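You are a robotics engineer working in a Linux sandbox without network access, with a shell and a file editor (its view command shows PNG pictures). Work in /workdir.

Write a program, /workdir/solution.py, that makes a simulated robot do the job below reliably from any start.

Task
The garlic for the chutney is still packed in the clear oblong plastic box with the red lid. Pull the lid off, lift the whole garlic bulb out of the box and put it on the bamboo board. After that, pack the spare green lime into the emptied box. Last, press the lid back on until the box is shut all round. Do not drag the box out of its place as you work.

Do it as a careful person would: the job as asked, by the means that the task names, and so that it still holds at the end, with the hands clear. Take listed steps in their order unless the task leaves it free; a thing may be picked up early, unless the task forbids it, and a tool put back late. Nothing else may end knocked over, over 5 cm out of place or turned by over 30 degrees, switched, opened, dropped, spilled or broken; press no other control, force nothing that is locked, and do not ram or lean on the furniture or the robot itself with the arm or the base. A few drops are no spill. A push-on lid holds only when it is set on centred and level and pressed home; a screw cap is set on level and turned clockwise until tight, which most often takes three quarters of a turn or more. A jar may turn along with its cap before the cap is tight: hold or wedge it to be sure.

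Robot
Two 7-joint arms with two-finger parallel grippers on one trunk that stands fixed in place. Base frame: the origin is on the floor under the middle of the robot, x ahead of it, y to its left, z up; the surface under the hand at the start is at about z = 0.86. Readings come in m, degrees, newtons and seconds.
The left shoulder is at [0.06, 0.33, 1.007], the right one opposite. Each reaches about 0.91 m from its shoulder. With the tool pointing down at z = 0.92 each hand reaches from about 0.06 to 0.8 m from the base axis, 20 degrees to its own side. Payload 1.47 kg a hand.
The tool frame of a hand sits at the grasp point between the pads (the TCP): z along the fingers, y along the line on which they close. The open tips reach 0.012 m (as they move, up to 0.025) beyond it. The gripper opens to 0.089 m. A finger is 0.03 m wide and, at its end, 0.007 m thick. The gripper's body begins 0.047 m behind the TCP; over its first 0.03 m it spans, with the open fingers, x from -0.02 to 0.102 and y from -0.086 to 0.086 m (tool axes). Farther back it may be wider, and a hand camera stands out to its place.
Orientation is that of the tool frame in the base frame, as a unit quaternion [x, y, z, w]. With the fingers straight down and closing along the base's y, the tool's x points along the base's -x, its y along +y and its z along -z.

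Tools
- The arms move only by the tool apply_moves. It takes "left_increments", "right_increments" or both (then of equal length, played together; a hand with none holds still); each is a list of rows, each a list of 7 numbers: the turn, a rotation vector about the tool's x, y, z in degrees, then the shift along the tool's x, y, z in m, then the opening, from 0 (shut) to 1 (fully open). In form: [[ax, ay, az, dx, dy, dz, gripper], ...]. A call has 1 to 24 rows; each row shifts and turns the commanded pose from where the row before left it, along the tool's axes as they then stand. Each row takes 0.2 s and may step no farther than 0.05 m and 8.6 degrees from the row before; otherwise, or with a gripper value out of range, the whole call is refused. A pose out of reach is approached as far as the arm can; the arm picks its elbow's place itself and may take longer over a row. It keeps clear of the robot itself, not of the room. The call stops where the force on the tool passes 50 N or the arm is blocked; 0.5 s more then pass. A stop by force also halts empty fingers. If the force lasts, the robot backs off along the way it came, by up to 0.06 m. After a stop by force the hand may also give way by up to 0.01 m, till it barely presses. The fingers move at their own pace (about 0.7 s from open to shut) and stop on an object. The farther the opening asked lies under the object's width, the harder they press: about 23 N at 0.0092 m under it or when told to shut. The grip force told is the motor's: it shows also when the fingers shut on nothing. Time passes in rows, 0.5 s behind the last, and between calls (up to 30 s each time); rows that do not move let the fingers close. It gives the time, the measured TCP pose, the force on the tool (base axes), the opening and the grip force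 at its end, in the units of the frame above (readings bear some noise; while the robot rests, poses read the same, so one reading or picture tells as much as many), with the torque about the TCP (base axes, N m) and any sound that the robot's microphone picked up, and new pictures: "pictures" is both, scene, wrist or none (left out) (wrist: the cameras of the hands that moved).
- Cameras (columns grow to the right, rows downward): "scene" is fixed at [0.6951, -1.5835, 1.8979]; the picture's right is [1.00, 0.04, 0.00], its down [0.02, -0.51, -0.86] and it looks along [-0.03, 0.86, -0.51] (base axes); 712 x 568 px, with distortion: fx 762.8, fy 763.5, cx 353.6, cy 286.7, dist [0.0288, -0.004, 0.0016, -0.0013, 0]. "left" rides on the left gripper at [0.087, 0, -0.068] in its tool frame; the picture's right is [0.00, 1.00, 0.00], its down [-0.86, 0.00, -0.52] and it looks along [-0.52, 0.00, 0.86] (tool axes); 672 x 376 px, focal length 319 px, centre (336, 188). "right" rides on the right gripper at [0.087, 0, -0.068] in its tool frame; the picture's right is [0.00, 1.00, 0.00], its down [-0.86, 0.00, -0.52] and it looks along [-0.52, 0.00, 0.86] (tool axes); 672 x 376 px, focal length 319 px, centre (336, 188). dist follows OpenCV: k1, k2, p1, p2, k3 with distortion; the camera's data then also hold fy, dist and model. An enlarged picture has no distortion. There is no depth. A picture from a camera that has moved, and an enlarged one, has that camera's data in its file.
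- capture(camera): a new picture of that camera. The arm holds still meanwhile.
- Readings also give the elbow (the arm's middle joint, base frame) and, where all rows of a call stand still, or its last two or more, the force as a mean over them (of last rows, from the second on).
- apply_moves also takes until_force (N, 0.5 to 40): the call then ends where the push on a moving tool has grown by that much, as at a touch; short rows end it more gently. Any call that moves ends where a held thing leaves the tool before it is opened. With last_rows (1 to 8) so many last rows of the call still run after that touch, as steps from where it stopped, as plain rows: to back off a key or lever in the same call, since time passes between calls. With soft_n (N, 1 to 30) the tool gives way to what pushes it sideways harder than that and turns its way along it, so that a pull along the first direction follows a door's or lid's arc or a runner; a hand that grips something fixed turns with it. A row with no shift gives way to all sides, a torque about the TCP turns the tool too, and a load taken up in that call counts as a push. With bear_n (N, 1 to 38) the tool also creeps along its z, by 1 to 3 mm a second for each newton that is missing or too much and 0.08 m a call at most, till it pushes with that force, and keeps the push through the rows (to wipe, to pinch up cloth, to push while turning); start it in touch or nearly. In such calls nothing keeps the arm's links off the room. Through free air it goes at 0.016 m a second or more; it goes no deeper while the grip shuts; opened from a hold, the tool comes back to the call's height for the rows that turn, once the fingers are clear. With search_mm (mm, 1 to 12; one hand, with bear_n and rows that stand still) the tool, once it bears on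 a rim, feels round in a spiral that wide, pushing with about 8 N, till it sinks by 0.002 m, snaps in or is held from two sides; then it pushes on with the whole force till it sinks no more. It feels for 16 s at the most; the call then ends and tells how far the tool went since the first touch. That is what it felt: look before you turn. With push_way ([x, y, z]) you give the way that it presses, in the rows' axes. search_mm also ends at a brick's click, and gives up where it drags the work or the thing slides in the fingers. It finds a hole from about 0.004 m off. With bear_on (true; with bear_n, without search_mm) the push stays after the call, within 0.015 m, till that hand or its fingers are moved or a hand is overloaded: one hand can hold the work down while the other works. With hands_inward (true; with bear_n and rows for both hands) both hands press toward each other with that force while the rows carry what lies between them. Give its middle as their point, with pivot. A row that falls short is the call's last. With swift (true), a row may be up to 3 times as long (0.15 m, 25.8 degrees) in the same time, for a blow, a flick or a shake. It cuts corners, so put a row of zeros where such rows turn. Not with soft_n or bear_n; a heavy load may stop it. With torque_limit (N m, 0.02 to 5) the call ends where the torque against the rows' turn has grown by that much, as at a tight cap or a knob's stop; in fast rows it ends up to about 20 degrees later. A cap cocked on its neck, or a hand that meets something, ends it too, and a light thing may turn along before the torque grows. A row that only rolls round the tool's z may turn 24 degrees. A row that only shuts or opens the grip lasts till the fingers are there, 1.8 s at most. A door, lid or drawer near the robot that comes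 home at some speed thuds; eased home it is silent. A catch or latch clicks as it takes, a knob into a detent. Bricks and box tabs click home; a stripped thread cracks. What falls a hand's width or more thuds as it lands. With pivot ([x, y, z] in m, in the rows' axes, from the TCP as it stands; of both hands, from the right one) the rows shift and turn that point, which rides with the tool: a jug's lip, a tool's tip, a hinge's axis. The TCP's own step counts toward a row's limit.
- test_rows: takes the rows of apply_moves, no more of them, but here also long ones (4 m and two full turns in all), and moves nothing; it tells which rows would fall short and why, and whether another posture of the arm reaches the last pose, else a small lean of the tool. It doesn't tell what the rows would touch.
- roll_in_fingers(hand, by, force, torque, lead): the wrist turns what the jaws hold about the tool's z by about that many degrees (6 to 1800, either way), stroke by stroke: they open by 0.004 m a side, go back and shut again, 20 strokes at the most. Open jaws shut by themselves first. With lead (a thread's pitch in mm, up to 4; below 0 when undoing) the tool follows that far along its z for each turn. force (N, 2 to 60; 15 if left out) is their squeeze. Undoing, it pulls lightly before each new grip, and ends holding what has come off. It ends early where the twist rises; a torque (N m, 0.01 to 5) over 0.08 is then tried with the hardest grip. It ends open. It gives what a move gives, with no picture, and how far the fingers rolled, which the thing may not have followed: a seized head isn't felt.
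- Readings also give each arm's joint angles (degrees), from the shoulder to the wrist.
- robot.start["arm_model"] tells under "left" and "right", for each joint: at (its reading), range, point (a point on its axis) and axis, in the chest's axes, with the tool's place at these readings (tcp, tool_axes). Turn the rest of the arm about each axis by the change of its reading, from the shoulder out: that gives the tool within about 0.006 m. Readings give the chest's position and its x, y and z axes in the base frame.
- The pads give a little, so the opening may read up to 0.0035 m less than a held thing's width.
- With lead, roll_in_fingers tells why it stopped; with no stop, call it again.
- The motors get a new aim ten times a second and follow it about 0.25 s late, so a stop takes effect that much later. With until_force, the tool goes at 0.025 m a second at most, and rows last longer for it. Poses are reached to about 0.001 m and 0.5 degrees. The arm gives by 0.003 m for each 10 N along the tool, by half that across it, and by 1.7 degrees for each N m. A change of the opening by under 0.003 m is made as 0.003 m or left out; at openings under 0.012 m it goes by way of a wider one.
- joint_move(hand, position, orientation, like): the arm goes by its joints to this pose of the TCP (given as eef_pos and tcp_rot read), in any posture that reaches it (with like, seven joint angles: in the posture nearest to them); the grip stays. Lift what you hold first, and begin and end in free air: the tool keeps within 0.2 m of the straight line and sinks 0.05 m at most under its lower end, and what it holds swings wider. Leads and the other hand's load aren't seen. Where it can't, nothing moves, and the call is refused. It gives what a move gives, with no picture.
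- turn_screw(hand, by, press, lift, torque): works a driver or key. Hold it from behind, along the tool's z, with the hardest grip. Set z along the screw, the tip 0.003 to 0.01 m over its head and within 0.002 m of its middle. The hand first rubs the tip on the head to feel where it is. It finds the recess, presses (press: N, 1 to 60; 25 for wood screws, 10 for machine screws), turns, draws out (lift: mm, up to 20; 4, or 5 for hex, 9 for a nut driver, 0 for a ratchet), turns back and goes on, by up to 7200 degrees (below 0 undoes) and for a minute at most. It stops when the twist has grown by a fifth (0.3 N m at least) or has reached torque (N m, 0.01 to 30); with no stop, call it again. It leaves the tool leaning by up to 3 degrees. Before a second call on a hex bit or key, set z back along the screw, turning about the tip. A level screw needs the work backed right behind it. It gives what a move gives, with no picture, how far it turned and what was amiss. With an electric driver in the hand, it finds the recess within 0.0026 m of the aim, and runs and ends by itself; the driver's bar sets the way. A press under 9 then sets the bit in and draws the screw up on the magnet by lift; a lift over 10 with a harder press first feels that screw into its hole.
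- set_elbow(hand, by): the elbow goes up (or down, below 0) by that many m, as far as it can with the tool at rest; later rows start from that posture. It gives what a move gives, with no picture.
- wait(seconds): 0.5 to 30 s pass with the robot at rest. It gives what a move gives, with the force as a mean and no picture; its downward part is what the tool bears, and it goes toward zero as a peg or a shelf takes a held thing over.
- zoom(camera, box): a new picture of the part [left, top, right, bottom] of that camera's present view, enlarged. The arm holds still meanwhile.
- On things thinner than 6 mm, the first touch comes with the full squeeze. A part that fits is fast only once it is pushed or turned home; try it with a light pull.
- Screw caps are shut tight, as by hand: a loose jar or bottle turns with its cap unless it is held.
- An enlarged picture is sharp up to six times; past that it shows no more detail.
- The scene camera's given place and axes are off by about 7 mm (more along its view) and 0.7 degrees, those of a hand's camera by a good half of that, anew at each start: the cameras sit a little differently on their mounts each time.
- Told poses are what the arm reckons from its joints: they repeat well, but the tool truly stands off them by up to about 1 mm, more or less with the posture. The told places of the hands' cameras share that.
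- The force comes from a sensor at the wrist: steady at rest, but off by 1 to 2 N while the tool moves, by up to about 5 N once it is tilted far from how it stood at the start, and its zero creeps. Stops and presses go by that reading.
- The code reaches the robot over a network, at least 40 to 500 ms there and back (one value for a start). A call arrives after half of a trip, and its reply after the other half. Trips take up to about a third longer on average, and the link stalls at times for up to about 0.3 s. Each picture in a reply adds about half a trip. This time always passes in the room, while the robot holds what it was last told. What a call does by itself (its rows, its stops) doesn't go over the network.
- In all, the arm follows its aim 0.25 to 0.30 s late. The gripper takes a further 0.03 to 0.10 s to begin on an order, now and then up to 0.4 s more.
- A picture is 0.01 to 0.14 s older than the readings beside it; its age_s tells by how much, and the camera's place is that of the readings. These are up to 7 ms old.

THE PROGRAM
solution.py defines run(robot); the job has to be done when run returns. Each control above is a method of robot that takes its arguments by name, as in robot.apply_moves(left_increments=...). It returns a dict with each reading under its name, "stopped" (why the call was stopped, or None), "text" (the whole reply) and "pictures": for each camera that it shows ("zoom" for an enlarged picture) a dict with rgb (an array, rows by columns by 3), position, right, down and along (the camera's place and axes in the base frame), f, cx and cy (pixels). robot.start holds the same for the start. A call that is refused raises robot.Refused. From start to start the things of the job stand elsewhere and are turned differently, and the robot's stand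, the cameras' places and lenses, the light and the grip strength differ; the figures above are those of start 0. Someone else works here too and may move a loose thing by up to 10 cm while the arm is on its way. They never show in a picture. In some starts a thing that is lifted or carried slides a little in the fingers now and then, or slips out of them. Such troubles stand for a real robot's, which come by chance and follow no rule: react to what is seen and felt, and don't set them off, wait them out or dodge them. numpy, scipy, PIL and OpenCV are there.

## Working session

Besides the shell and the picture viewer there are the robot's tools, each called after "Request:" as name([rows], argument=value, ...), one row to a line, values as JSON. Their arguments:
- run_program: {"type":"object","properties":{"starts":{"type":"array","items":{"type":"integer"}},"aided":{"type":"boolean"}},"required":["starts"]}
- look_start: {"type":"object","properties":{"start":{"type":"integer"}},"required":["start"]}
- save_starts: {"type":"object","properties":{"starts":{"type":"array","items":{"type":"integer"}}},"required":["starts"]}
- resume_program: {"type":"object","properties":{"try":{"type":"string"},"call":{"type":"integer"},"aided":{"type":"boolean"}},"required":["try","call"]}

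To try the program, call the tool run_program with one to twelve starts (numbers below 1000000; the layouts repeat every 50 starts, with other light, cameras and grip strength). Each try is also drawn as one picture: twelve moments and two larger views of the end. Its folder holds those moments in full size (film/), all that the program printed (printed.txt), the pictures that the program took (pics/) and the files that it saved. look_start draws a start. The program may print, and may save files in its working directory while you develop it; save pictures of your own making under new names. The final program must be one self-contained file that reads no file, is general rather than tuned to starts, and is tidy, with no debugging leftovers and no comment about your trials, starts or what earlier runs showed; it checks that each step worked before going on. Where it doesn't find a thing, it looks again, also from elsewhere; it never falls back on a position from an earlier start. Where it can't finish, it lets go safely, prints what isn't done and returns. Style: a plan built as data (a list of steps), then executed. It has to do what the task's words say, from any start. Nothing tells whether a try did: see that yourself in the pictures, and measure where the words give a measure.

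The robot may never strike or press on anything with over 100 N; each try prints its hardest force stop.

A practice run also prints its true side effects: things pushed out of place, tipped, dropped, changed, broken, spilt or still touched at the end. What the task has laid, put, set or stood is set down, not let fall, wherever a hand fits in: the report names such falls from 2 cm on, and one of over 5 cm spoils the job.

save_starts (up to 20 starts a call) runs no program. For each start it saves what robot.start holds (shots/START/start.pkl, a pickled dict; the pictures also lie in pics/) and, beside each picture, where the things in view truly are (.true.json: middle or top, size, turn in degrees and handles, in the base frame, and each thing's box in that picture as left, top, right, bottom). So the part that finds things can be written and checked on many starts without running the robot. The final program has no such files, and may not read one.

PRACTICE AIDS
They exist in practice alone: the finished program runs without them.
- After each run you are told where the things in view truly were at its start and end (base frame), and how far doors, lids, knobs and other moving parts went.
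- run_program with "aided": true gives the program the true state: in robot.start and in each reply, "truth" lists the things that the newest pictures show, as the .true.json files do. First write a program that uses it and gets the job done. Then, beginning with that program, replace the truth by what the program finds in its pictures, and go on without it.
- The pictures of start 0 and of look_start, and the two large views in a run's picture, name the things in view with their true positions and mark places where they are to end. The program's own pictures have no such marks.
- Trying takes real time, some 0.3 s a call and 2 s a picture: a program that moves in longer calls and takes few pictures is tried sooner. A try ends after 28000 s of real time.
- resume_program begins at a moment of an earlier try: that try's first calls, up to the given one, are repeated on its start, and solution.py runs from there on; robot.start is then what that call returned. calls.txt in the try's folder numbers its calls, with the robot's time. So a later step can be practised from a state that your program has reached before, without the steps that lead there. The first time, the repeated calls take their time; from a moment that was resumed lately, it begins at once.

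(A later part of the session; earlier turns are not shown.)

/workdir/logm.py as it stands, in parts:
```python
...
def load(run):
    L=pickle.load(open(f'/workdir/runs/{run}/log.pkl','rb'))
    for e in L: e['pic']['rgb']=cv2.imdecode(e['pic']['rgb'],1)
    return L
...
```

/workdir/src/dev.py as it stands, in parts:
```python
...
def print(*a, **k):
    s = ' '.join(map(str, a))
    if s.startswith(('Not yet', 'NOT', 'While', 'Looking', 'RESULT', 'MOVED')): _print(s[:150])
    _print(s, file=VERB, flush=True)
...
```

```bash
cd /workdir && head -60 runs/018_start5/verbose.txt | cut -c1-260; echo ......; cat show.sh; ./show.sh 018_start12 'did not get there' 5 3 | cut -c1-400 | head -120
```

```text
      ball lime [0.4656 0.3506 0.884 ]
      ball lime None
      ball lime [0.4754 0.3706 0.884 ]
     1 t=4.0 survey/park/swing l p=[0.4202, 0.2903, 1.1299] hd=-0.0 tl=10.2 F=[-0.4, 0.1, 0.2] w=0.0889 ey=0.37  
     2 t=7.8 survey/park/swing r p=[0.4201, -0.29, 1.1299] hd=0.0 tl=10.0 F=[-0.3, 0.0, -0.1] w=0.0889 ey=-0.38  
     3 t=10.6 survey/sight_lid/look_at/travel r p=[0.5123, 0.0355, 1.071] hd=0.0 tl=27.3 F=[-0.3, -0.3, -0.2] w=0.0889 ey=-0.28  
     5 t=14.0 survey/look_at/travel r p=[0.5759, 0.0196, 1.0342] hd=79.8 tl=5.4 F=[-0.1, -0.5, -0.1] w=0.0889 ey=-0.26  
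Not yet done: find the box (the right hand can't look there)
     7 t=15.0 withdraw/let_go/park r p=[0.5755, 0.0193, 1.0403] hd=79.9 tl=5.5 F=[-0.1, -0.2, -0.3] w=0.0889 ey=-0.26  
     8 t=17.8 withdraw/let_go/park/swing r p=[0.4205, -0.2887, 1.1305] hd=0.1 tl=9.9 F=[0.0, -0.2, 0.2] w=0.0889 ey=-0.38  
     9 t=21.4 survey/sight_lid/look_at/travel r p=[0.5176, 0.0321, 1.0705] hd=-0.2 tl=28.0 F=[-0.3, -0.2, 0.0] w=0.0889 ey=-0.28  
    11 t=24.7 survey/look_at/travel r p=[0.5761, 0.0176, 1.0343] hd=80.1 tl=4.9 F=[-0.3, -0.3, -0.2] w=0.0889 ey=-0.25  
Not yet done: find the box (the right hand can't look there)
    13 t=25.7 withdraw/let_go/park r p=[0.5761, 0.0175, 1.0401] hd=80.0 tl=5.0 F=[0.0, -0.4, -0.4] w=0.0889 ey=-0.25  
    14 t=27.8 withdraw/let_go/park/swing r p=[0.42, -0.2908, 1.1302] hd=0.0 tl=10.1 F=[-0.3, 0.0, 0.2] w=0.0889 ey=-0.38  
    15 t=30.7 survey/sight_lid/look_at/travel r p=[0.5164, 0.0348, 1.0696] hd=-0.3 tl=27.7 F=[0.2, -0.2, -0.2] w=0.0889 ey=-0.28  
    17 t=34.1 survey/look_at/travel r p=[0.5758, 0.0196, 1.0335] hd=80.1 tl=5.2 F=[-0.4, 0.0, 0.2] w=0.0889 ey=-0.25  
Not yet done: find the box (the right hand can't look there)
    19 t=35.0 withdraw/let_go/park r p=[0.5756, 0.0208, 1.0391] hd=80.1 tl=5.2 F=[-0.2, -0.5, 0.1] w=0.0889 ey=-0.25  
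    20 t=37.8 withdraw/let_go/park/swing r p=[0.4204, -0.2894, 1.1301] hd=0.0 tl=9.9 F=[-0.2, -0.1, 0.1] w=0.0889 ey=-0.38  
    21 t=41.4 survey/sight_lid/look_at/travel r p=[0.5178, 0.033, 1.0705] hd=-0.1 tl=28.0 F=[-0.1, -0.3, 0.0] w=0.0889 ey=-0.28  
    23 t=44.8 survey/look_at/travel r p=[0.5758, 0.0187, 1.0346] hd=80.0 tl=5.0 F=[-0.5, -0.1, 0.2] w=0.0889 ey=-0.25  
Not yet done: find the box (the right hand can't look there)
    25 t=45.8 withdraw/let_go/park r p=[0.5763, 0.0186, 1.04] hd=80.0 tl=5.0 F=[0.1, 0.1, -0.7] w=0.0889 ey=-0.25  
    26 t=48.5 withdraw/let_go/park/swing r p=[0.4207, -0.2898, 1.1304] hd=0.1 tl=10.0 F=[-0.4, -0.5, 0.2] w=0.0889 ey=-0.38  
    27 t=52.1 survey/sight_lid/look_at/travel r p=[0.5175, 0.0345, 1.071] hd=-0.3 tl=28.1 F=[-0.3, -0.3, 0.1] w=0.0889 ey=-0.28  
    29 t=55.5 survey/look_at/travel r p=[0.5756, 0.019, 1.0343] hd=80.0 tl=5.1 F=[-0.4, -0.4, 0.3] w=0.0889 ey=-0.26  
Not yet done: find the box (the right hand can't look there)
    31 t=56.5 withdraw/let_go/park r p=[0.5764, 0.0191, 1.0403] hd=79.9 tl=5.1 F=[-0.1, -0.2, 0.0] w=0.0889 ey=-0.25  
    32 t=59.2 withdraw/let_go/park/swing r p=[0.4208, -0.2896, 1.1304] hd=0.2 tl=9.9 F=[-0.3, 0.1, -0.2] w=0.0889 ey=-0.38  
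    33 t=62.8 survey/sight_lid/look_at/travel r p=[0.5175, 0.0336, 1.0701] hd=-0.5 tl=28.0 F=[-0.2, -0.2, 0.1] w=0.0889 ey=-0.28  
    35 t=66.2 survey/look_at/travel r p=[0.5766, 0.0183, 1.0342] hd=79.9 tl=4.9 F=[-0.2, -0.3, 0.1] w=0.0889 ey=-0.26  
Not yet done: find the box (the right hand can't look there)
    37 t=67.2 withdraw/let_go/park r p=[0.5766, 0.0189, 1.0399] hd=79.9 tl=4.9 F=[0.0, -0.2, -0.4] w=0.0889 ey=-0.25  
    38 t=69.9 withdraw/let_go/park/swing r p=[0.4201, -0.2891, 1.1302] hd=0.0 tl=10.2 F=[-0.2, -0.3, 0.0] w=0.0889 ey=-0.38  
    39 t=73.5 survey/sight_lid/look_at/travel r p=[0.5172, 0.0319, 1.07] hd=-0.1 tl=27.7 F=[0.0, -0.5, -0.1] w=0.0889 ey=-0.28  
    41 t=76.9 survey/look_at/travel r p=[0.5749, 0.0172, 1.0341] hd=80.0 tl=5.0 F=[-0.2, -0.3, 0.1] w=0.0889 ey=-0.26  
Not yet done: find the box (the right hand can't look there)
    43 t=77.9 withdraw/let_go/park r p=[0.575, 0.0173, 1.0399] hd=80.0 tl=5.1 F=[0.1, -0.4, -0.3] w=0.0889 ey=-0.26  
    44 t=80.7 withdraw/let_go/park/swing r p=[0.4209, -0.2892, 1.1306] hd=-0.2 tl=9.9 F=[0.2, -0.7, -0.1] w=0.0889 ey=-0.38  
    45 t=84.2 survey/sight_lid/look_at/travel r p=[0.5148, 0.0333, 1.0698] hd=0.3 tl=28.0 F=[-0.4, 0.0, 0.0] w=0.0889 ey=-0.28  
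    47 t=87.7 survey/look_at/travel r p=[0.5742, 0.0183, 1.0338] hd=80.2 tl=5.2 F=[-0.1, -0.3, -0.1] w=0.0889 ey=-0.25  
Not yet done: find the box (the right hand can't look there)
    49 t=88.6 withdraw/let_go/park r p=[0.5738, 0.0193, 1.0389] hd=80.2 tl=5.2 F=[-0.3, -0.2, 0.0] w=0.0889 ey=-0.25  
    50 t=90.6 withdraw/let_go/park/swing r p=[0.4199, -0.2905, 1.1294] hd=-0.3 tl=10.0 F=[0.6, -0.2, -0.2] w=0.0889 ey=-0.38  
    51 t=93.4 survey/sight_lid/look_at/travel r p=[0.515, 0.0345, 1.0706] hd=0.3 tl=27.9 F=[-0.2, -0.2, -0.2] w=0.0889 ey=-0.28  
    53 t=96.8 survey/look_at/travel r p=[0.5739, 0.0205, 1.0347] hd=80.4 tl=5.0 F=[-0.1, -0.4, 0.4] w=0.0889 ey=-0.25  
Not yet done: find the box (the right hand can't look there)
    55 t=97.8 withdraw/let_go/park r p=[0.5735, 0.0211, 1.0403] hd=80.4 tl=5.0 F=[-0.6, -0.7, -0.3] w=0.0889 ey=-0.25  
    56 t=100.6 withdraw/let_go/park/swing r p=[0.42, -0.29, 1.1302] hd=0.0 tl=10.1 F=[-0.2, 0.0, 0.0] w=0.0889 ey=-0.38  
    57 t=104.2 survey/sight_lid/look_at/travel r p=[0.5175, 0.0339, 1.0697] hd=-0.1 tl=27.8 F=[-0.6, -0.2, 0.0] w=0.0889 ey=-0.28  
    59 t=107.5 survey/look_at/travel r p=[0.5758, 0.0192, 1.0343] hd=80.2 tl=5.2 F=[0.1, -0.2, -0.2] w=0.0889 ey=-0.25  
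Not yet done: find the box (the right hand can't look there)
    61 t=108.5 withdraw/let_go/park r p=[0.5757, 0.019, 1.0398] hd=80.2 tl=5.2 F=[0.2, 0.0, -0.4] w=0.0889 ey=-0.25  
    62 t=110.7 withdraw/let_go/park/swing r p=[0.4192, -0.29, 1.1294] hd=-0.1 tl=10.2 F=[-0.2, -0.4, -0.3] w=0.0889 ey=-0.38  
NOT DONE: find the box
NOT DONE: pull the lid off
NOT DONE: put the garlic on the board
NOT DONE: pack the lime into the box
NOT DONE: set the lid on the box
......
#!/bin/bash
# show.sh run pattern before after
grep -n -B${3:-8} -A${4:-4} -E "$2" runs/$1/verbose.txt | grep -v '\.\.\.\.\.\.' | sed -e 's/stopped in row \([0-9]*\) ([a-z]* hand): the force on the tool changed by as much as was asked; the/F\1/' -e 's/ey=[-0-9.]*//' | cut -c1-${5:-200}
1-      ball lime [0.5083 0.4051 0.884 ]
2-      ball lime None
3-      ball lime [0.5106 0.4141 0.884 ]
4-     1 t=3.6 survey/park/swing l p=[0.4168, 0.2686, 1.1423] hd=-24.0 tl=8.2 F=[-0.1, 0.4, -0.1] w=0.0888  STOP stopped (left hand): the arm was blocked (forearm on something outside); the commanded 
5:Not yet done: find the box (the left arm did not get there)
6-     2 t=7.6 withdraw/let_go/park/swing r p=[0.42, -0.2904, 1.1297] hd=-0.1 tl=10.0 F=[0.3, -0.2, -0.5] w=0.0888   ['the left forearm leant on something, up to 5 N']
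7-     3 t=9.0 withdraw/let_go/park/swing l p=[0.4192, 0.2758, 1.1368] hd=-15.4 tl=8.7 F=[-0.2, 0.3, -0.2] w=0.0888  STOP stopped (left hand): the arm was blocked (forearm on something outside); the c
8:While letting go: the left arm did not get there
9-     4 t=11.8 survey/sight_lid/look_at/travel r p=[0.5087, -0.0217, 1.0712] hd=-0.1 tl=26.8 F=[0.8, -0.6, -0.6] w=0.0888   ['the left forearm leant on something, up to 8 N']
10-     6 t=15.8 survey/look_at/travel r p=[0.5805, -0.0302, 1.034] hd=80.1 tl=4.9 F=[0.1, -0.1, 0.0] w=0.0888   ['the left forearm leant on something, up to 9 N']
11-     8 t=21.9 survey/look_at/travel r p=[0.581, -0.0014, 1.0345] hd=-79.7 tl=5.2 F=[-0.1, 0.3, -0.3] w=0.0888   ['the left forearm leant on something, up to 7 N']
--
23-    22 t=50.9 open_box/locate_lid/look_at/travel r p=[0.5771, -0.0279, 1.0532] hd=69.7 tl=5.1 F=[-0.1, -0.3, -0.2] w=0.0888   ['the left forearm leant on something, up to 40 N', 'hardest press of b
24-      lid [ 0.5782 -0.0194  0.9194] [0.23 0.4  0.19] [0.09, 0.11]
25-      lid [ 0.578  -0.0194  0.9193] [0.   0.   0.24] [0.1, 0.13]
26-    24 t=54.9 lid_spot/free_spot/look_at/travel r p=[0.4981, -0.1748, 1.1037] hd=-0.1 tl=25.3 F=[0.1, -0.4, -0.7] w=0.0888   ['the left forearm leant on something, up to 45 N', 'hardest press of ba
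27-    26 t=56.9 arm_for/alone/park/swing r p=[0.4684, -0.2296, 1.1218] hd=-0.7 tl=19.7 F=[-0.2, 1.0, 1.1] w=0.0888  STOP stopped (left hand): the arm was blocked (forearm on something outside); the c
28:Looking for the lime: the right arm did not get there
29-    27 t=59.0 arm_for/alone/park/swing r p=[0.4202, -0.2896, 1.1306] hd=-0.3 tl=10.0 F=[-0.1, -0.2, -0.5] w=0.0888   ['the left forearm leant on something, up to 47 N', 'hardest press of base, trun
30-    28 t=61.5 find_ball/search/look_at/travel l p=[0.6127, 0.2561, 1.0754] hd=0.8 tl=45.0 F=[-1.6, 1.4, -1.2] w=0.0888   ['the left forearm leant on something, up to 42 N', 'hardest press of base, 
31-      ball lime None
--
34-    32 t=67.2 find_ball/search/look_at/travel l p=[0.5123, -0.0147, 1.1059] hd=0.9 tl=28.2 F=[-1.1, 1.0, -0.8] w=0.0888   ['hardest press of base, trunk or arm so far: 61 N']
35-      ball lime None
36-    34 t=69.8 find_ball/search/look_at/travel l p=[0.6443, 0.0165, 1.0759] hd=1.0 tl=45.3 F=[-1.6, 1.6, -0.9] w=0.0888   ['hardest press of base, trunk or arm so far: 61 N']
37-      ball lime None
38-    36 t=73.2 arm_for/alone/park/swing l p=[0.4366, 0.2862, 1.1291] hd=0.7 tl=12.8 F=[0.2, 0.5, -0.4] w=0.0888  STOP stopped (left hand): the arm was blocked (forearm on something outside); the com
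39:Looking for the lime: the left arm did not get there
40-    37 t=76.4 find_ball/search/look_at/travel r p=[0.6422, -0.2385, 1.0705] hd=0.4 tl=44.9 F=[0.6, -0.8, -1.1] w=0.0888   ['hardest press of base, trunk or arm so far: 61 N']
41-      ball lime None
42-Not yet done: pull the lid off (the lime was not found)
```

```bash
cd /workdir && cat kin.py | head -80; ls runs | tail -20; ls shots | head -60 | tr '\n' ' '
```

```text
from scipy.optimize import least_squares
class Kin:
    def __init__(s,start,h):
        m=start['arm_model'][h]; s.at=np.array(m['at']); s.pt=np.array(m['point'])+start['chest position']; s.ax=np.array(m['axis'])
        s.tcp=np.array(m['tcp'])+start['chest position']; s.R=np.array(m['tool_axes']).T; s.lim=np.array(m['range'])
    def fk(s,q):
        Rs=Rot.from_rotvec(s.ax*np.radians(np.array(q)-s.at)[:,None]).as_matrix()
        R=np.eye(3); t=np.zeros(3); pts=[]; axs=[]
        for Ri,p,a in zip(Rs,s.pt,s.ax):
            pts.append(R@p+t); axs.append(R@a); t=t+R@(p-Ri@p); R=R@Ri
        return R@s.tcp+t,R@s.R,np.array(pts),np.array(axs)
    def ik(s,p,R,q0,w=None):
        q0=np.array(q0,float); w=np.ones(7) if w is None else np.array(w)
        def f(q):
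            a,B,_,_=s.fk(q)
            return np.r_[(a-p)*1000,Rot.from_matrix(R.T@B).as_rotvec()*300,(q-q0)*w*0.01]
        r=least_squares(f,np.clip(q0,s.lim[:,0]+4,s.lim[:,1]-4),bounds=(s.lim[:,0]+3,s.lim[:,1]-3))
        return r.x,np.linalg.norm(r.fun[:6])
016_start1
016_start21
016_start22
016_start3
017_start19
017_start28
017_start4
017_start8
018_start0
018_start10
018_start11
018_start12
018_start2
018_start3
018_start4
018_start5
018_start6
018_start7
018_start8
018_start9
0 1 10 11 12 13 14 15 16 17 18 19 2 20 21 22 23 24 25 26 27 28 29 3 4 5 6 7 8 9 
```

```bash
cd /workdir && ls runs/018_start12 runs/018_start12/film; cut -c1-420 runs/018_start12/verbose.txt | head -70; grep -c 'leant' runs/018_start*/verbose.txt runs/017*/verbose.txt runs/016*/verbose.txt; grep 'max elbow' runs/018_start*/verbose.txt
```

```text
runs/018_start12:
calls.txt
film
film.png
log.pkl
pics
printed.txt
solution.py
verbose.txt

runs/018_start12/film:
00_0s.png
01_22s.png
02_47s.png
03_67s.png
04_86s.png
05_105s.png
06_124s.png
07_145s.png
08_173s.png
09_209s.png
10_251s.png
11_297s.png
      ball lime [0.5083 0.4051 0.884 ]
      ball lime None
      ball lime [0.5106 0.4141 0.884 ]
     1 t=3.6 survey/park/swing l p=[0.4168, 0.2686, 1.1423] hd=-24.0 tl=8.2 F=[-0.1, 0.4, -0.1] w=0.0888 ey=0.38 STOP stopped (left hand): the arm was blocked (forearm on something outside); the commanded pos ['the left forearm leant on something, up to 13 N', 'stopped (left hand): the arm was blocked (forearm on something outside); the commanded pose is now the measured one']
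Not yet done: find the box (the left arm did not get there)
     2 t=7.6 withdraw/let_go/park/swing r p=[0.42, -0.2904, 1.1297] hd=-0.1 tl=10.0 F=[0.3, -0.2, -0.5] w=0.0888 ey=-0.38  ['the left forearm leant on something, up to 5 N']
     3 t=9.0 withdraw/let_go/park/swing l p=[0.4192, 0.2758, 1.1368] hd=-15.4 tl=8.7 F=[-0.2, 0.3, -0.2] w=0.0888 ey=0.38 STOP stopped (left hand): the arm was blocked (forearm on something outside); the commanded pos ['the left forearm leant on something, up to 28 N', 'stopped (left hand): the arm was blocked (forearm on something outside); the commanded pose is now the measured one']
While letting go: the left arm did not get there
     4 t=11.8 survey/sight_lid/look_at/travel r p=[0.5087, -0.0217, 1.0712] hd=-0.1 tl=26.8 F=[0.8, -0.6, -0.6] w=0.0888 ey=-0.30  ['the left forearm leant on something, up to 8 N']
     6 t=15.8 survey/look_at/travel r p=[0.5805, -0.0302, 1.034] hd=80.1 tl=4.9 F=[0.1, -0.1, 0.0] w=0.0888 ey=-0.27  ['the left forearm leant on something, up to 9 N']
     8 t=21.9 survey/look_at/travel r p=[0.581, -0.0014, 1.0345] hd=-79.7 tl=5.2 F=[-0.1, 0.3, -0.3] w=0.0888 ey=-0.21  ['the left forearm leant on something, up to 7 N']
      lid [ 0.578  -0.0195  0.9195] [0.   0.   0.24] [0.15, 0.17, 0.15]
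    10 t=23.7 survey/sight_lid/alone/park r p=[0.5808, -0.0016, 1.0398] hd=-79.7 tl=5.1 F=[0.1, 0.2, -0.1] w=0.0888 ey=-0.21  ['the left forearm leant on something, up to 7 N']
    11 t=26.7 sight_lid/alone/park/swing r p=[0.4193, -0.2901, 1.1295] hd=0.1 tl=10.1 F=[0.1, 0.0, -0.3] w=0.0888 ey=-0.38  ['the left forearm leant on something, up to 15 N']
    12 t=29.5 survey/sight_lid/look_at/travel l p=[0.5161, -0.02, 1.0714] hd=0.4 tl=27.8 F=[-0.8, 1.1, -0.6] w=0.0888 ey=0.29  ['the left forearm leant on something, up to 5 N']
    14 t=33.5 survey/look_at/travel l p=[0.5791, -0.0343, 1.0361] hd=80.1 tl=4.8 F=[0.3, -0.1, 0.5] w=0.0888 ey=0.20  
    16 t=39.7 survey/look_at/travel l p=[0.5792, -0.0053, 1.0356] hd=-79.9 tl=5.1 F=[-0.2, 0.1, -0.2] w=0.0888 ey=0.27  
      lid [ 0.5805 -0.0199  0.9195] [0.   0.   0.18] [0.12, 0.17, 0.11]
Done: find the box
    18 t=41.3 locate_lid/sight_lid/alone/park l p=[0.5791, -0.0056, 1.0408] hd=-79.9 tl=5.1 F=[-0.4, 0.3, -0.3] w=0.0888 ey=0.27  
    19 t=43.5 sight_lid/alone/park/swing l p=[0.4217, 0.2854, 1.126] hd=-0.4 tl=9.4 F=[-0.2, 0.8, -0.2] w=0.0888 ey=0.38  ['the left forearm leant on something, up to 48 N', 'hardest press of base, trunk or arm so far: 48 N']
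    20 t=47.1 locate_lid/sight_lid/look_at/travel r p=[0.5206, -0.0202, 1.0697] hd=0.0 tl=28.0 F=[0.3, -0.3, -1.0] w=0.0888 ey=-0.30  ['the left forearm leant on something, up to 47 N', 'hardest press of base, trunk or arm so far: 48 N']
    22 t=50.9 open_box/locate_lid/look_at/travel r p=[0.5771, -0.0279, 1.0532] hd=69.7 tl=5.1 F=[-0.1, -0.3, -0.2] w=0.0888 ey=-0.27  ['the left forearm leant on something, up to 40 N', 'hardest press of base, trunk or arm so far: 48 N']
      lid [ 0.5782 -0.0194  0.9194] [0.23 0.4  0.19] [0.09, 0.11]
      lid [ 0.578  -0.0194  0.9193] [0.   0.   0.24] [0.1, 0.13]
    24 t=54.9 lid_spot/free_spot/look_at/travel r p=[0.4981, -0.1748, 1.1037] hd=-0.1 tl=25.3 F=[0.1, -0.4, -0.7] w=0.0888 ey=-0.33  ['the left forearm leant on something, up to 45 N', 'hardest press of base, trunk or arm so far: 48 N']
    26 t=56.9 arm_for/alone/park/swing r p=[0.4684, -0.2296, 1.1218] hd=-0.7 tl=19.7 F=[-0.2, 1.0, 1.1] w=0.0888 ey=-0.35 STOP stopped (left hand): the arm was blocked (forearm on something outside); the commanded pos ['the left forearm leant on something, up to 65 N', 'hardest press of base, trunk or arm so far: 61 N', 'stopped (left hand): the arm was blocked (forearm on something outside); the commanded pose is no
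Looking for the lime: the right arm did not get there
    27 t=59.0 arm_for/alone/park/swing r p=[0.4202, -0.2896, 1.1306] hd=-0.3 tl=10.0 F=[-0.1, -0.2, -0.5] w=0.0888 ey=-0.38  ['the left forearm leant on something, up to 47 N', 'hardest press of base, trunk or arm so far: 61 N']
    28 t=61.5 find_ball/search/look_at/travel l p=[0.6127, 0.2561, 1.0754] hd=0.8 tl=45.0 F=[-1.6, 1.4, -1.2] w=0.0888 ey=0.34  ['the left forearm leant on something, up to 42 N', 'hardest press of base, trunk or arm so far: 61 N']
      ball lime None
    30 t=64.7 find_ball/search/look_at/travel l p=[0.4425, 0.0845, 1.1147] hd=0.6 tl=16.1 F=[-0.6, 0.7, -0.6] w=0.0888 ey=0.33  ['hardest press of base, trunk or arm so far: 61 N']
      ball lime None
    32 t=67.2 find_ball/search/look_at/travel l p=[0.5123, -0.0147, 1.1059] hd=0.9 tl=28.2 F=[-1.1, 1.0, -0.8] w=0.0888 ey=0.29  ['hardest press of base, trunk or arm so far: 61 N']
      ball lime None
    34 t=69.8 find_ball/search/look_at/travel l p=[0.6443, 0.0165, 1.0759] hd=1.0 tl=45.3 F=[-1.6, 1.6, -0.9] w=0.0888 ey=0.28  ['hardest press of base, trunk or arm so far: 61 N']
      ball lime None
    36 t=73.2 arm_for/alone/park/swing l p=[0.4366, 0.2862, 1.1291] hd=0.7 tl=12.8 F=[0.2, 0.5, -0.4] w=0.0888 ey=0.36 STOP stopped (left hand): the arm was blocked (forearm on something outside); the commanded pos ['the left forearm leant on something, up to 19 N', 'hardest press of base, trunk or arm so far: 61 N', 'stopped (left hand): the arm was blocked (forearm on something outside); the commanded pose is now t
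Looking for the lime: the left arm did not get there
    37 t=76.4 find_ball/search/look_at/travel r p=[0.6422, -0.2385, 1.0705] hd=0.4 tl=44.9 F=[0.6, -0.8, -1.1] w=0.0888 ey=-0.33  ['hardest press of base, trunk or arm so far: 61 N']
      ball lime None
Not yet done: pull the lid off (the lime was not found)
    39 t=79.2 withdraw/let_go/park/swing r p=[0.4202, -0.2903, 1.129] hd=0.0 tl=9.9 F=[0.0, -0.3, -1.2] w=0.0888 ey=-0.38  ['hardest press of base, trunk or arm so far: 61 N']
    40 t=82.0 locate_lid/sight_lid/look_at/travel r p=[0.5165, -0.0184, 1.0707] hd=-0.2 tl=27.9 F=[0.4, -0.7, -1.0] w=0.0888 ey=-0.30  ['hardest press of base, trunk or arm so far: 61 N']
    42 t=85.7 open_box/locate_lid/look_at/travel r p=[0.5757, -0.0268, 1.0542] hd=69.9 tl=5.1 F=[-0.1, -0.5, -0.2] w=0.0888 ey=-0.27  ['hardest press of base, trunk or arm so far: 61 N']
      lid [ 0.5782 -0.0197  0.9193] [0.26 0.41 0.19] [0.1, 0.09]
      lid [ 0.578  -0.0196  0.9193] [0.   0.   0.25] [0.12, 0.1]
    44 t=89.8 lid_spot/free_spot/look_at/travel r p=[0.4968, -0.1743, 1.1042] hd=-0.0 tl=25.4 F=[0.4, -0.5, -0.9] w=0.0888 ey=-0.33  ['hardest press of base, trunk or arm so far: 61 N']
    46 t=91.9 arm_for/alone/park/swing r p=[0.4196, -0.2903, 1.1303] hd=-0.0 tl=10.4 F=[-0.1, -0.5, -0.3] w=0.0888 ey=-0.38  ['hardest press of base, trunk or arm so far: 61 N']
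    47 t=93.5 find_ball/search/look_at/travel l p=[0.4936, 0.2504, 1.1047] hd=-0.0 tl=24.8 F=[-0.9, 0.9, -0.6] w=0.0888 ey=0.36  ['hardest press of base, trunk or arm so far: 61 N']
      ball lime [0.5121 0.4149 0.884 ]
    49 t=97.2 open_box/hold_box/swing l p=[0.4375, -0.0203, 0.9998] hd=0.8 tl=68.0 F=[-2.1, 1.8, -1.1] w=0.0888 ey=0.31  ['hardest press of base, trunk or arm so far: 61 N']
    50 t=98.6 open_box/hold_box l p=[0.438, -0.0196, 0.9601] hd=-0.6 tl=68.2 F=[-2.1, 1.7, -1.1] w=0.0888 ey=0.28  ['hardest press of base, trunk or arm so far: 61 N']
      lid [ 0.5805 -0.0202  0.9195] [0.   0.   0.19] [0.09]
    52 t=104.9 open_box/hold_box l p=[0.5049, -0.0195, 0.8861] hd=-0.6 tl=68.1 F=[-2.2, 1.6, -1.1] w=0.0888 ey=0.23  ['hardest press of base, trunk or arm so far: 61 N']
    53 t=106.5 open_box/hold_box l p=[0.5243, -0.0199, 0.8854] hd=-0.4 tl=68.1 F=[-2.1, 1.9, -1.0] w=0.0888 ey=0.22  ['hardest press of base, trunk or arm so far: 61 N']
    54 t=108.2 open_box/hold_box/grasp l p=[0.524, -0.0199, 0.8856] hd=-0.4 tl=68.1 F=[-2.1, 1.8, -1.0] w=0.0788 ey=0.22  ['hardest press of base, trunk or arm so far: 61 N']
    55 t=111.2 open_box/take_lid/travel r p=[0.5424, -0.0628, 0.975] hd=0.1 tl=0.4 F=[0.0, 0.2, -0.3] w=0.0359 ey=-0.27  ['hardest press of base, trunk or arm so far: 61 N']
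      lid [ 0.5775 -0.0192  0.9196] [0.05 0.01 0.08] [0.09]
    57 t=113.0 open_box/take_lid r p=[0.5408, -0.0626, 0.9531] hd=0.1 tl=0.5 F=[0.0, 0.4, -0.1] w=0.0357 ey=-0.27  ['hardest press of base, trunk or arm so far: 61 N']
    58 t=114.8 open_box/take_lid/feel r p=[0.5412, -0.0624, 0.9475] hd=0.1 tl=0.4 F=[0.2, -0.1, 0.2] w=0.0357 ey=-0.26 STOP stopped in row 5 (right hand): the force on the tool changed by as much as was asked; the  ['hardest press of base, trunk or arm so far: 61 N']
    59 t=115.8 open_box/take_lid r p=[0.5412, -0.0623, 0.9487] hd=0.1 tl=0.5 F=[0.3, 0.1, -0.4] w=0.0359 ey=-0.26  ['hardest press of base, trunk or arm so far: 61 N']
    60 t=117.6 open_box/take_lid/grasp r p=[0.5414, -0.0627, 0.9487] hd=-0.0 tl=0.4 F=[0.5, -0.6, -0.4] w=0.012 ey=-0.26  ['heard: pop', 'hardest press of base, trunk or arm so far: 61 N']
    61 t=120.9 open_box/take_lid r p=[0.5415, -0.0628, 0.9726] hd=0.1 tl=0.4 F=[0.0, 0.0, -1.1] w=0.012 ey=-0.27  ['hardest press of base, trunk or arm so far: 61 N']
      TRUE lid [0.58, -0.019, 0.919] -> [0.58, -0.019, 0.944] 0.0 0
      lid [ 0.5771 -0.0183  0.9436] [ 0.8  -0.2   0.12] [0.09]
    63 t=124.0 open_box/lay_lid/set_down/travel r p=[0.5182, -0.2189, 0.9821] hd=0.1 tl=1.1 F=[0.1, 0.0, -1.0] w=0.012 ey=-0.32  ['hardest press of base, trunk or arm so far: 61 N']
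      TRUE lid [0.58, -0.019, 0.944] -> [0.557, -0.176, 0.952] 0.0 0
    64 t=129.1 open_box/lay_lid/set_down/feel r p=[0.5184, -0.2184, 0.9078] hd=0.1 tl=0.9 F=[0.4, 0.2, 0.3] w=0.012 ey=-0.31 STOP stopped in row 21 (right hand): the force on the tool changed by as much as was asked; the ['hardest press of base, trunk or arm so far: 61 N']
      TRUE lid [0.557, -0.176, 0.952] -> [0.557, -0.175, 0.878] 0.0 0
runs/018_start0/verbose.txt:0
runs/018_start10/verbose.txt:0
runs/018_start11/verbose.txt:0
runs/018_start12/verbose.txt:20
runs/018_start2/verbose.txt:0
runs/018_start3/verbose.txt:0
runs/018_start4/verbose.txt:0
runs/018_start5/verbose.txt:0
runs/018_start6/verbose.txt:0
runs/018_start7/verbose.txt:0
runs/018_start8/verbose.txt:0
runs/018_start9/verbose.txt:0
runs/018_start0/verbose.txt:max elbow y 0.3781
runs/018_start10/verbose.txt:max elbow y 0.378
runs/018_start11/verbose.txt:max elbow y 0.3781
runs/018_start12/verbose.txt:max elbow y 0.382
runs/018_start2/verbose.txt:max elbow y 0.3779
runs/018_start3/verbose.txt:max elbow y 0.3783
runs/018_start4/verbose.txt:max elbow y 0.3781
runs/018_start5/verbose.txt:max elbow y 0.374
runs/018_start6/verbose.txt:max elbow y 0.378
runs/018_start7/verbose.txt:max elbow y 0.378
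runs/018_start8/verbose.txt:max elbow y 0.4301
runs/018_start9/verbose.txt:max elbow y 0.3778grep: runs/017*/verbose.txt: No such file or directory
grep: runs/016*/verbose.txt: No such file or directory
```

View /workdir/runs/018_start12/film/02_47s.png

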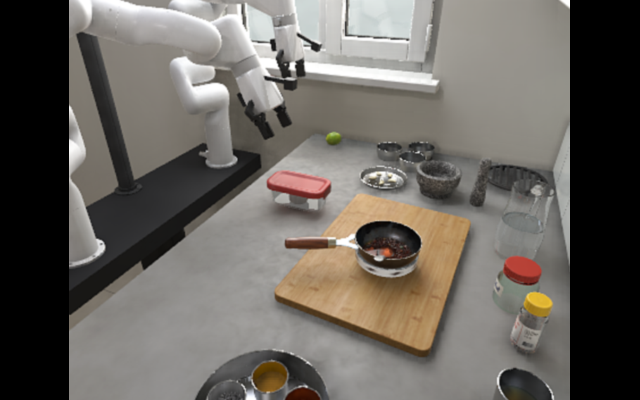

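View /workdir/shots/12/pics/000_scene.png

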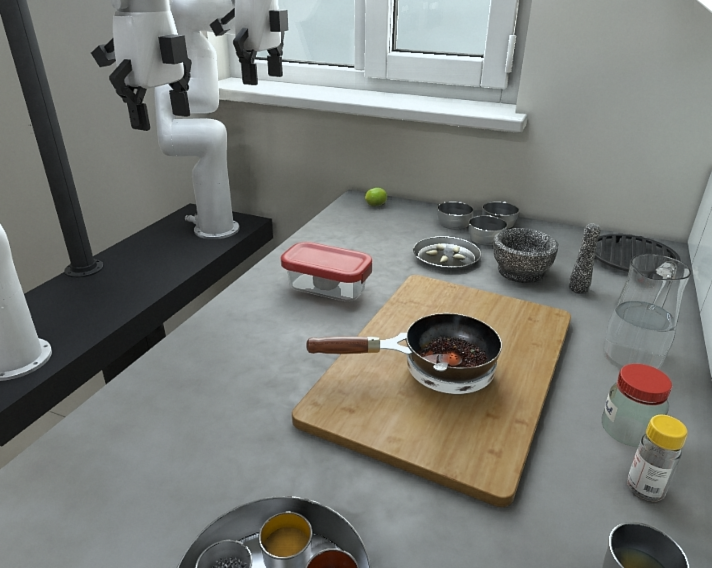

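```bash
cd /workdir && ls shots/12 shots/12/pics; cat shots/12/pics/000_scene.true.json | python -c "
import json,sys
d=json.load(sys.stdin)
for t in (d if isinstance(d,list) else d.get('things',d)): print(t)
"; tail -30 runs/018_start12/printed.txt; cat tab.py
```

```text
shots/12:
pics
start.pkl

shots/12/pics:
000_left.json
000_left.png
000_left.true.json
000_right.json
000_right.png
000_right.true.json
000_scene.json
000_scene.png
000_scene.true.json
{'name': 'food box', 'centre': [0.58, -0.02, 0.89], 'size': [0.162, 0.09, 0.061], 'yaw': 0.0, 'tilt': 0, 'foot_top_z': [0.86, 0.921], 'box': [287, 270, 366, 301]}
{'name': 'garlic bulb', 'centre': [0.579, -0.021, 0.89], 'size': [0.056, 0.056, 0.052], 'yaw': -90.0, 'tilt': 3, 'foot_top_z': [0.862, 0.918], 'box': [313, 275, 340, 291]}
{'name': 'bamboo board', 'centre': [0.863, -0.165, 0.869], 'size': [0.46, 0.31, 0.018], 'yaw': -94.0, 'tilt': 0, 'foot_top_z': [0.86, 0.878], 'box': [291, 275, 572, 507]}
{'name': 'lime', 'centre': [0.512, 0.416, 0.884], 'corners': [[0.539, 0.422, 0.886], [0.514, 0.443, 0.879], [0.486, 0.41, 0.881], [0.509, 0.389, 0.88]], 'top_z': 0.907, 'box': [365, 188, 387, 206]}
{'name': 'lid', 'centre': [0.58, -0.02, 0.919], 'size': [0.17, 0.098, 0.017], 'yaw': 0.0, 'tilt': 0, 'foot_top_z': [0.911, 0.928], 'box': [280, 242, 372, 284]}
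Not yet done: find the box (the left arm did not get there)
While letting go: the left arm did not get there
Looking for the lime: the right arm did not get there
Looking for the lime: the left arm did not get there
Not yet done: pull the lid off (the lime was not found)
solution.py:1030: RuntimeWarning: invalid value encountered in arccos
  print(f"   {s.n:3d} t={l['time']} {tag} {h[0]} p={l[h+'_eef_pos']} hd={np.degrees(np.arctan2(R[1,0],R[0,0])):.1f} tl={np.degrees(np.arccos(-R[2,2])):.1f} F={l[h+'_ft_force']} w={l[h+'_width']} ey={l[h+'_elbow'][1]:.2f}",
import json,pickle,numpy as np
for s in range(30):
    t=json.load(open(f'shots/{s}/pics/000_scene.true.json'))['things']
    d=pickle.load(open(f'shots/{s}/start.pkl','rb'))
    o=[]
    for x in t:
        if 'centre' in x and x['name']!='garlic clove':
            o.append(f"{x['name'][:6]} {x['centre']} {x.get('yaw','')} {x.get('size','') if s<3 or x['name'] in('garlic bulb',) else ''}")
    print(s,' | '.join(o))
    print('    ',d['left_eef_pos'],d['right_eef_pos'],d['pictures']['scene']['position'], d['chest position'])
```

```bash
cd /workdir && python tab.py | cut -c1-220 | grep -v '^ ' | sed -e 's/| garlic.*| lime/| lime/' | cut -c1-120; python - <<'E'
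import cv2,numpy as np
ims=[cv2.imread(f'shots/{s}/pics/000_scene.png') for s in (0,1,5,7,8,13)]
ims=[cv2.resize(i,(600,480)) for i in ims]
cv2.imwrite('m.png',np.vstack([np.hstack(ims[:3]),np.hstack(ims[3:])]))
E
```

```text
0 food b [0.53, -0.02, 0.89] 0.0 [0.162, 0.09, 0.061] | lime [0.454, 0.244, 0.884]   | lid [0.53, -0.02
1 food b [0.58, 0.03, 0.89] 0.0 [0.162, 0.09, 0.061] | lime [0.494, 0.385, 0.884]   | lid [0.58, 0.03, 0
2 food b [0.53, -0.02, 0.89] 0.0 [0.162, 0.09, 0.061] | lime [0.501, 0.151, 0.884]   | lid [0.53, -0.02
3 food b [0.53, -0.02, 0.89] 0.0  | lime [0.586, 0.361, 0.884]   | lid [0.53, -0.02, 0.919] 0.0 
4 food b [0.53, -0.02, 0.89] 0.0  | lime [0.583, 0.367, 0.884]   | lid [0.53, -0.02, 0.919] 0.0 
5 food b [0.58, 0.03, 0.89] 0.0  | lime [0.48, 0.367, 0.884]   | lid [0.58, 0.03, 0.919] 0.0 
6 food b [0.53, -0.02, 0.89] 0.0  | lime [0.482, 0.372, 0.884]   | lid [0.53, -0.02, 0.919] 0.0 
7 food b [0.58, 0.03, 0.89] 0.0  | lime [0.455, 0.148, 0.884]   | lid [0.58, 0.03, 0.919] 0.0 
8 food b [0.38, 0.03, 0.89] 0.0  | lime [0.402, 0.496, 0.884]   | lid [0.38, 0.03, 0.919] 0.0  | small  [0.56, 0.255, 0.
9 food b [0.53, -0.02, 0.89] 0.0  | lime [0.585, 0.232, 0.884]   | lid [0.53, -0.02, 0.919] 0.0  | small  [0.71, 0.205, 
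10 food b [0.48, -0.02, 0.89] 0.0  | lime [0.496, 0.227, 0.884]   | lid [0.48, -0.02, 0.919] 0.0 
11 food b [0.53, -0.02, 0.89] 0.0  | lime [0.58, 0.191, 0.884]   | lid [0.53, -0.02, 0.919] 0.0 
12 food b [0.58, -0.02, 0.89] 0.0  | lime [0.512, 0.416, 0.884]   | lid [0.58, -0.02, 0.919] 0.0 
13 food b [0.48, 0.03, 0.89] 0.0  | lime [0.484, 0.332, 0.884]   | lid [0.48, 0.03, 0.919] 0.0 
14 food b [0.48, -0.02, 0.89] 0.0  | lime [0.511, 0.15, 0.884]   | lid [0.48, -0.02, 0.919] 0.0  | small  [0.66, 0.205, 
15 food b [0.53, 0.03, 0.89] 0.0  | lime [0.483, 0.164, 0.884]   | lid [0.53, 0.03, 0.919] 0.0 
16 food b [0.58, 0.03, 0.89] 0.0  | lime [0.63, 0.237, 0.884]   | lid [0.58, 0.03, 0.919] 0.0 
17 food b [0.53, -0.02, 0.89] 0.0  | lime [0.498, 0.235, 0.884]   | lid [0.53, -0.02, 0.919] 0.0 
18 food b [0.48, 0.03, 0.89] 0.0  | lime [0.533, 0.454, 0.884]   | lid [0.48, 0.03, 0.919] 0.0 
19 food b [0.43, -0.02, 0.89] 0.0  | lime [0.407, 0.451, 0.884]   | lid [0.43, -0.02, 0.919] 0.0  | small  [0.61, 0.205,
20 food b [0.58, -0.02, 0.89] 0.0  | lime [0.531, 0.249, 0.884]   | lid [0.58, -0.02, 0.919] 0.0 
21 food b [0.53, -0.02, 0.89] 0.0  | lime [0.383, 0.019, 0.884]   | lid [0.53, -0.02, 0.919] 0.0 
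22 food b [0.48, 0.03, 0.89] 0.0  | lime [0.493, 0.507, 0.884]   | lid [0.48, 0.03, 0.919] 0.0 
23 food b [0.53, 0.03, 0.89] 0.0  | lime [0.504, 0.454, 0.884]   | lid [0.53, 0.03, 0.919] 0.0 
24 food b [0.58, -0.02, 0.89] 0.0  | lime [0.589, 0.264, 0.884]   | lid [0.58, -0.02, 0.919] 0.0 
25 food b [0.53, -0.02, 0.89] 0.0  | lime [0.573, 0.216, 0.884]   | lid [0.53, -0.02, 0.919] 0.0 
26 food b [0.53, 0.03, 0.89] 0.0  | lime [0.448, 0.419, 0.884]   | lid [0.53, 0.03, 0.919] 0.0 
27 food b [0.48, -0.02, 0.89] 0.0  | lime [0.354, 0.116, 0.884]   | lid [0.48, -0.02, 0.919] 0.0 
28 food b [0.53, 0.03, 0.89] 0.0  | lime [0.409, 0.255, 0.884]   | lid [0.53, 0.03, 0.919] 0.0 
29 food b [0.53, -0.02, 0.89] 0.0  | lime [0.379, 0.205, 0.884]   | lid [0.53, -0.02, 0.919] 0.0 
```

View /workdir/m.png

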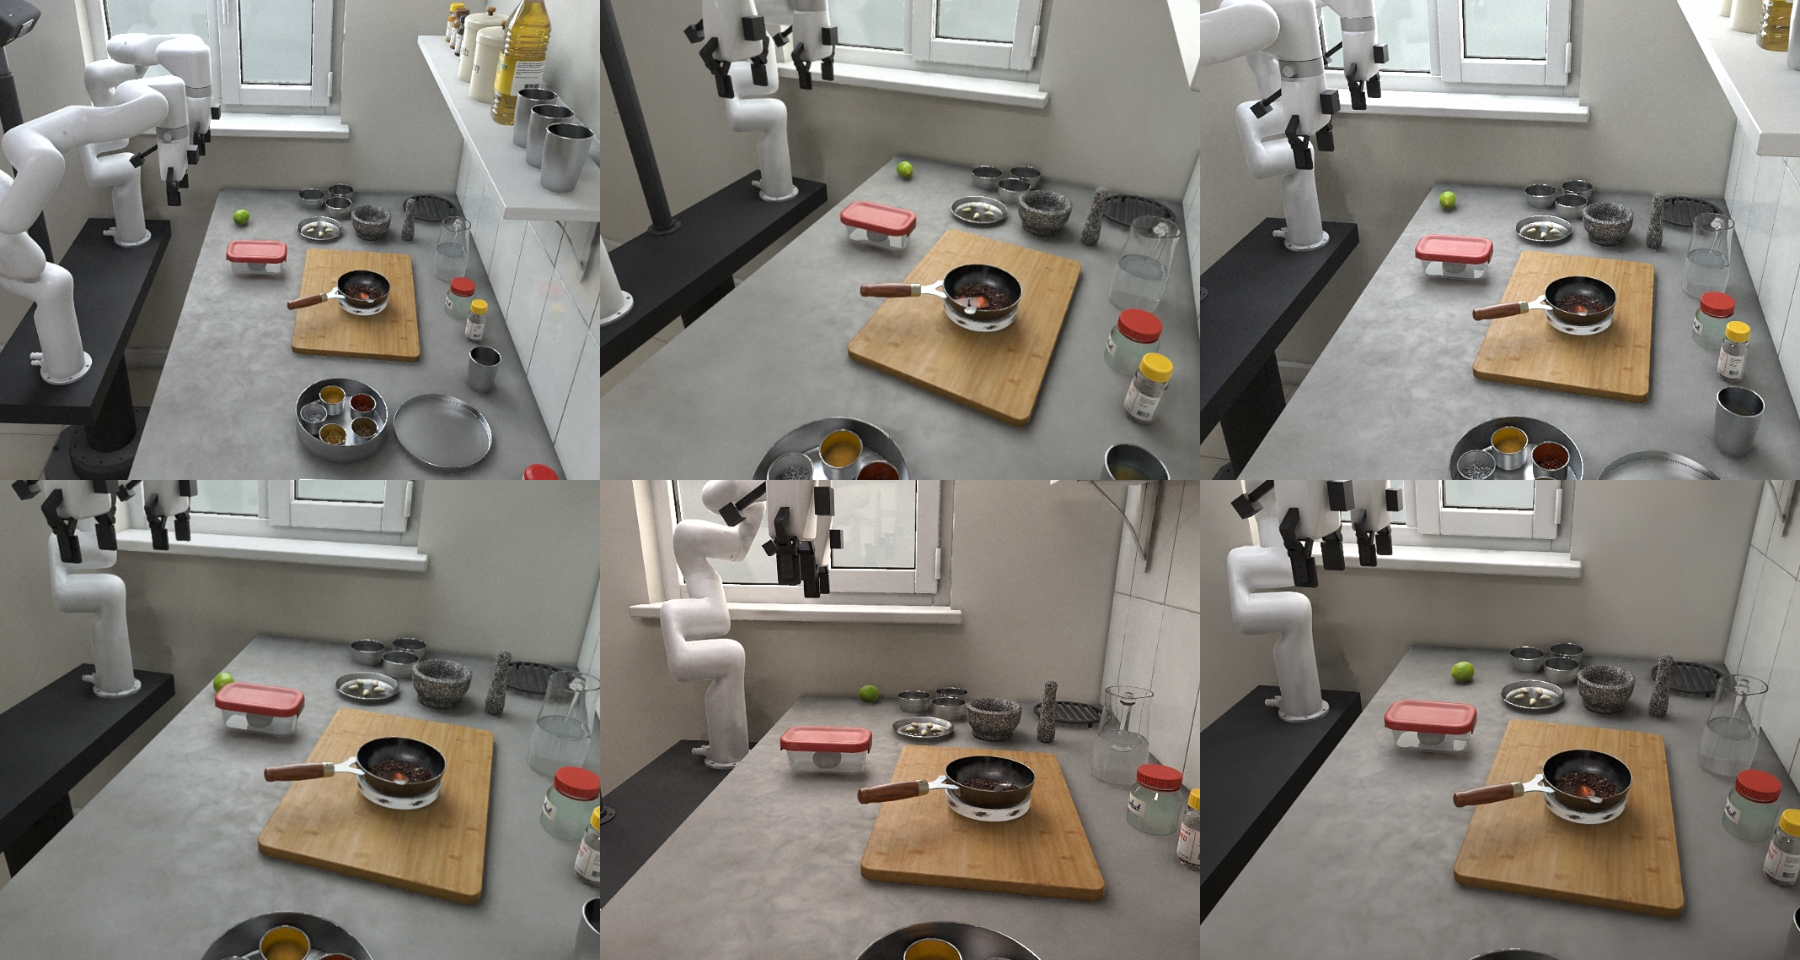

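```bash
cd /workdir && python - <<'E'
import cv2,numpy as np,pickle,json
# find the starts whose scene camera sees highest on the wall
res=[]
for s in range(30):
    d=pickle.load(open(f'shots/{s}/start.pkl','rb')); p=d['pictures']['scene']
    t={x['name']:x for x in json.load(open(f'shots/{s}/pics/000_scene.true.json'))['things']}
    b=np.array(t['food box']['centre'])
    P=np.array([b[0]-0.2,b[1]+0.5,1.5])-p['position']
    u=p['cx']+p['f']*(P@p['right'])/(P@p['along']); v=p['cy']+p['f']*(P@p['down'])/(P@p['along'])
    res.append((v,u,s))
res.sort(reverse=True); print(res[:8])
ims=[]
for v,u,s in res[:4]:
    i=cv2.imread(f'shots/{s}/pics/000_scene.png')
    x0=int(max(0,u-150)); ims.append(cv2.resize(i[:200,x0:x0+300],None,fx=3,fy=3,interpolation=cv2.INTER_CUBIC)); print(s,x0)
cv2.imwrite('m.png',np.vstack([np.hstack(ims[:2]),np.hstack(ims[2:])]))
E
```

```text
Traceback (most recent call last):
  File "<stdin>", line 7, in <module>
KeyError: 'centre'
```

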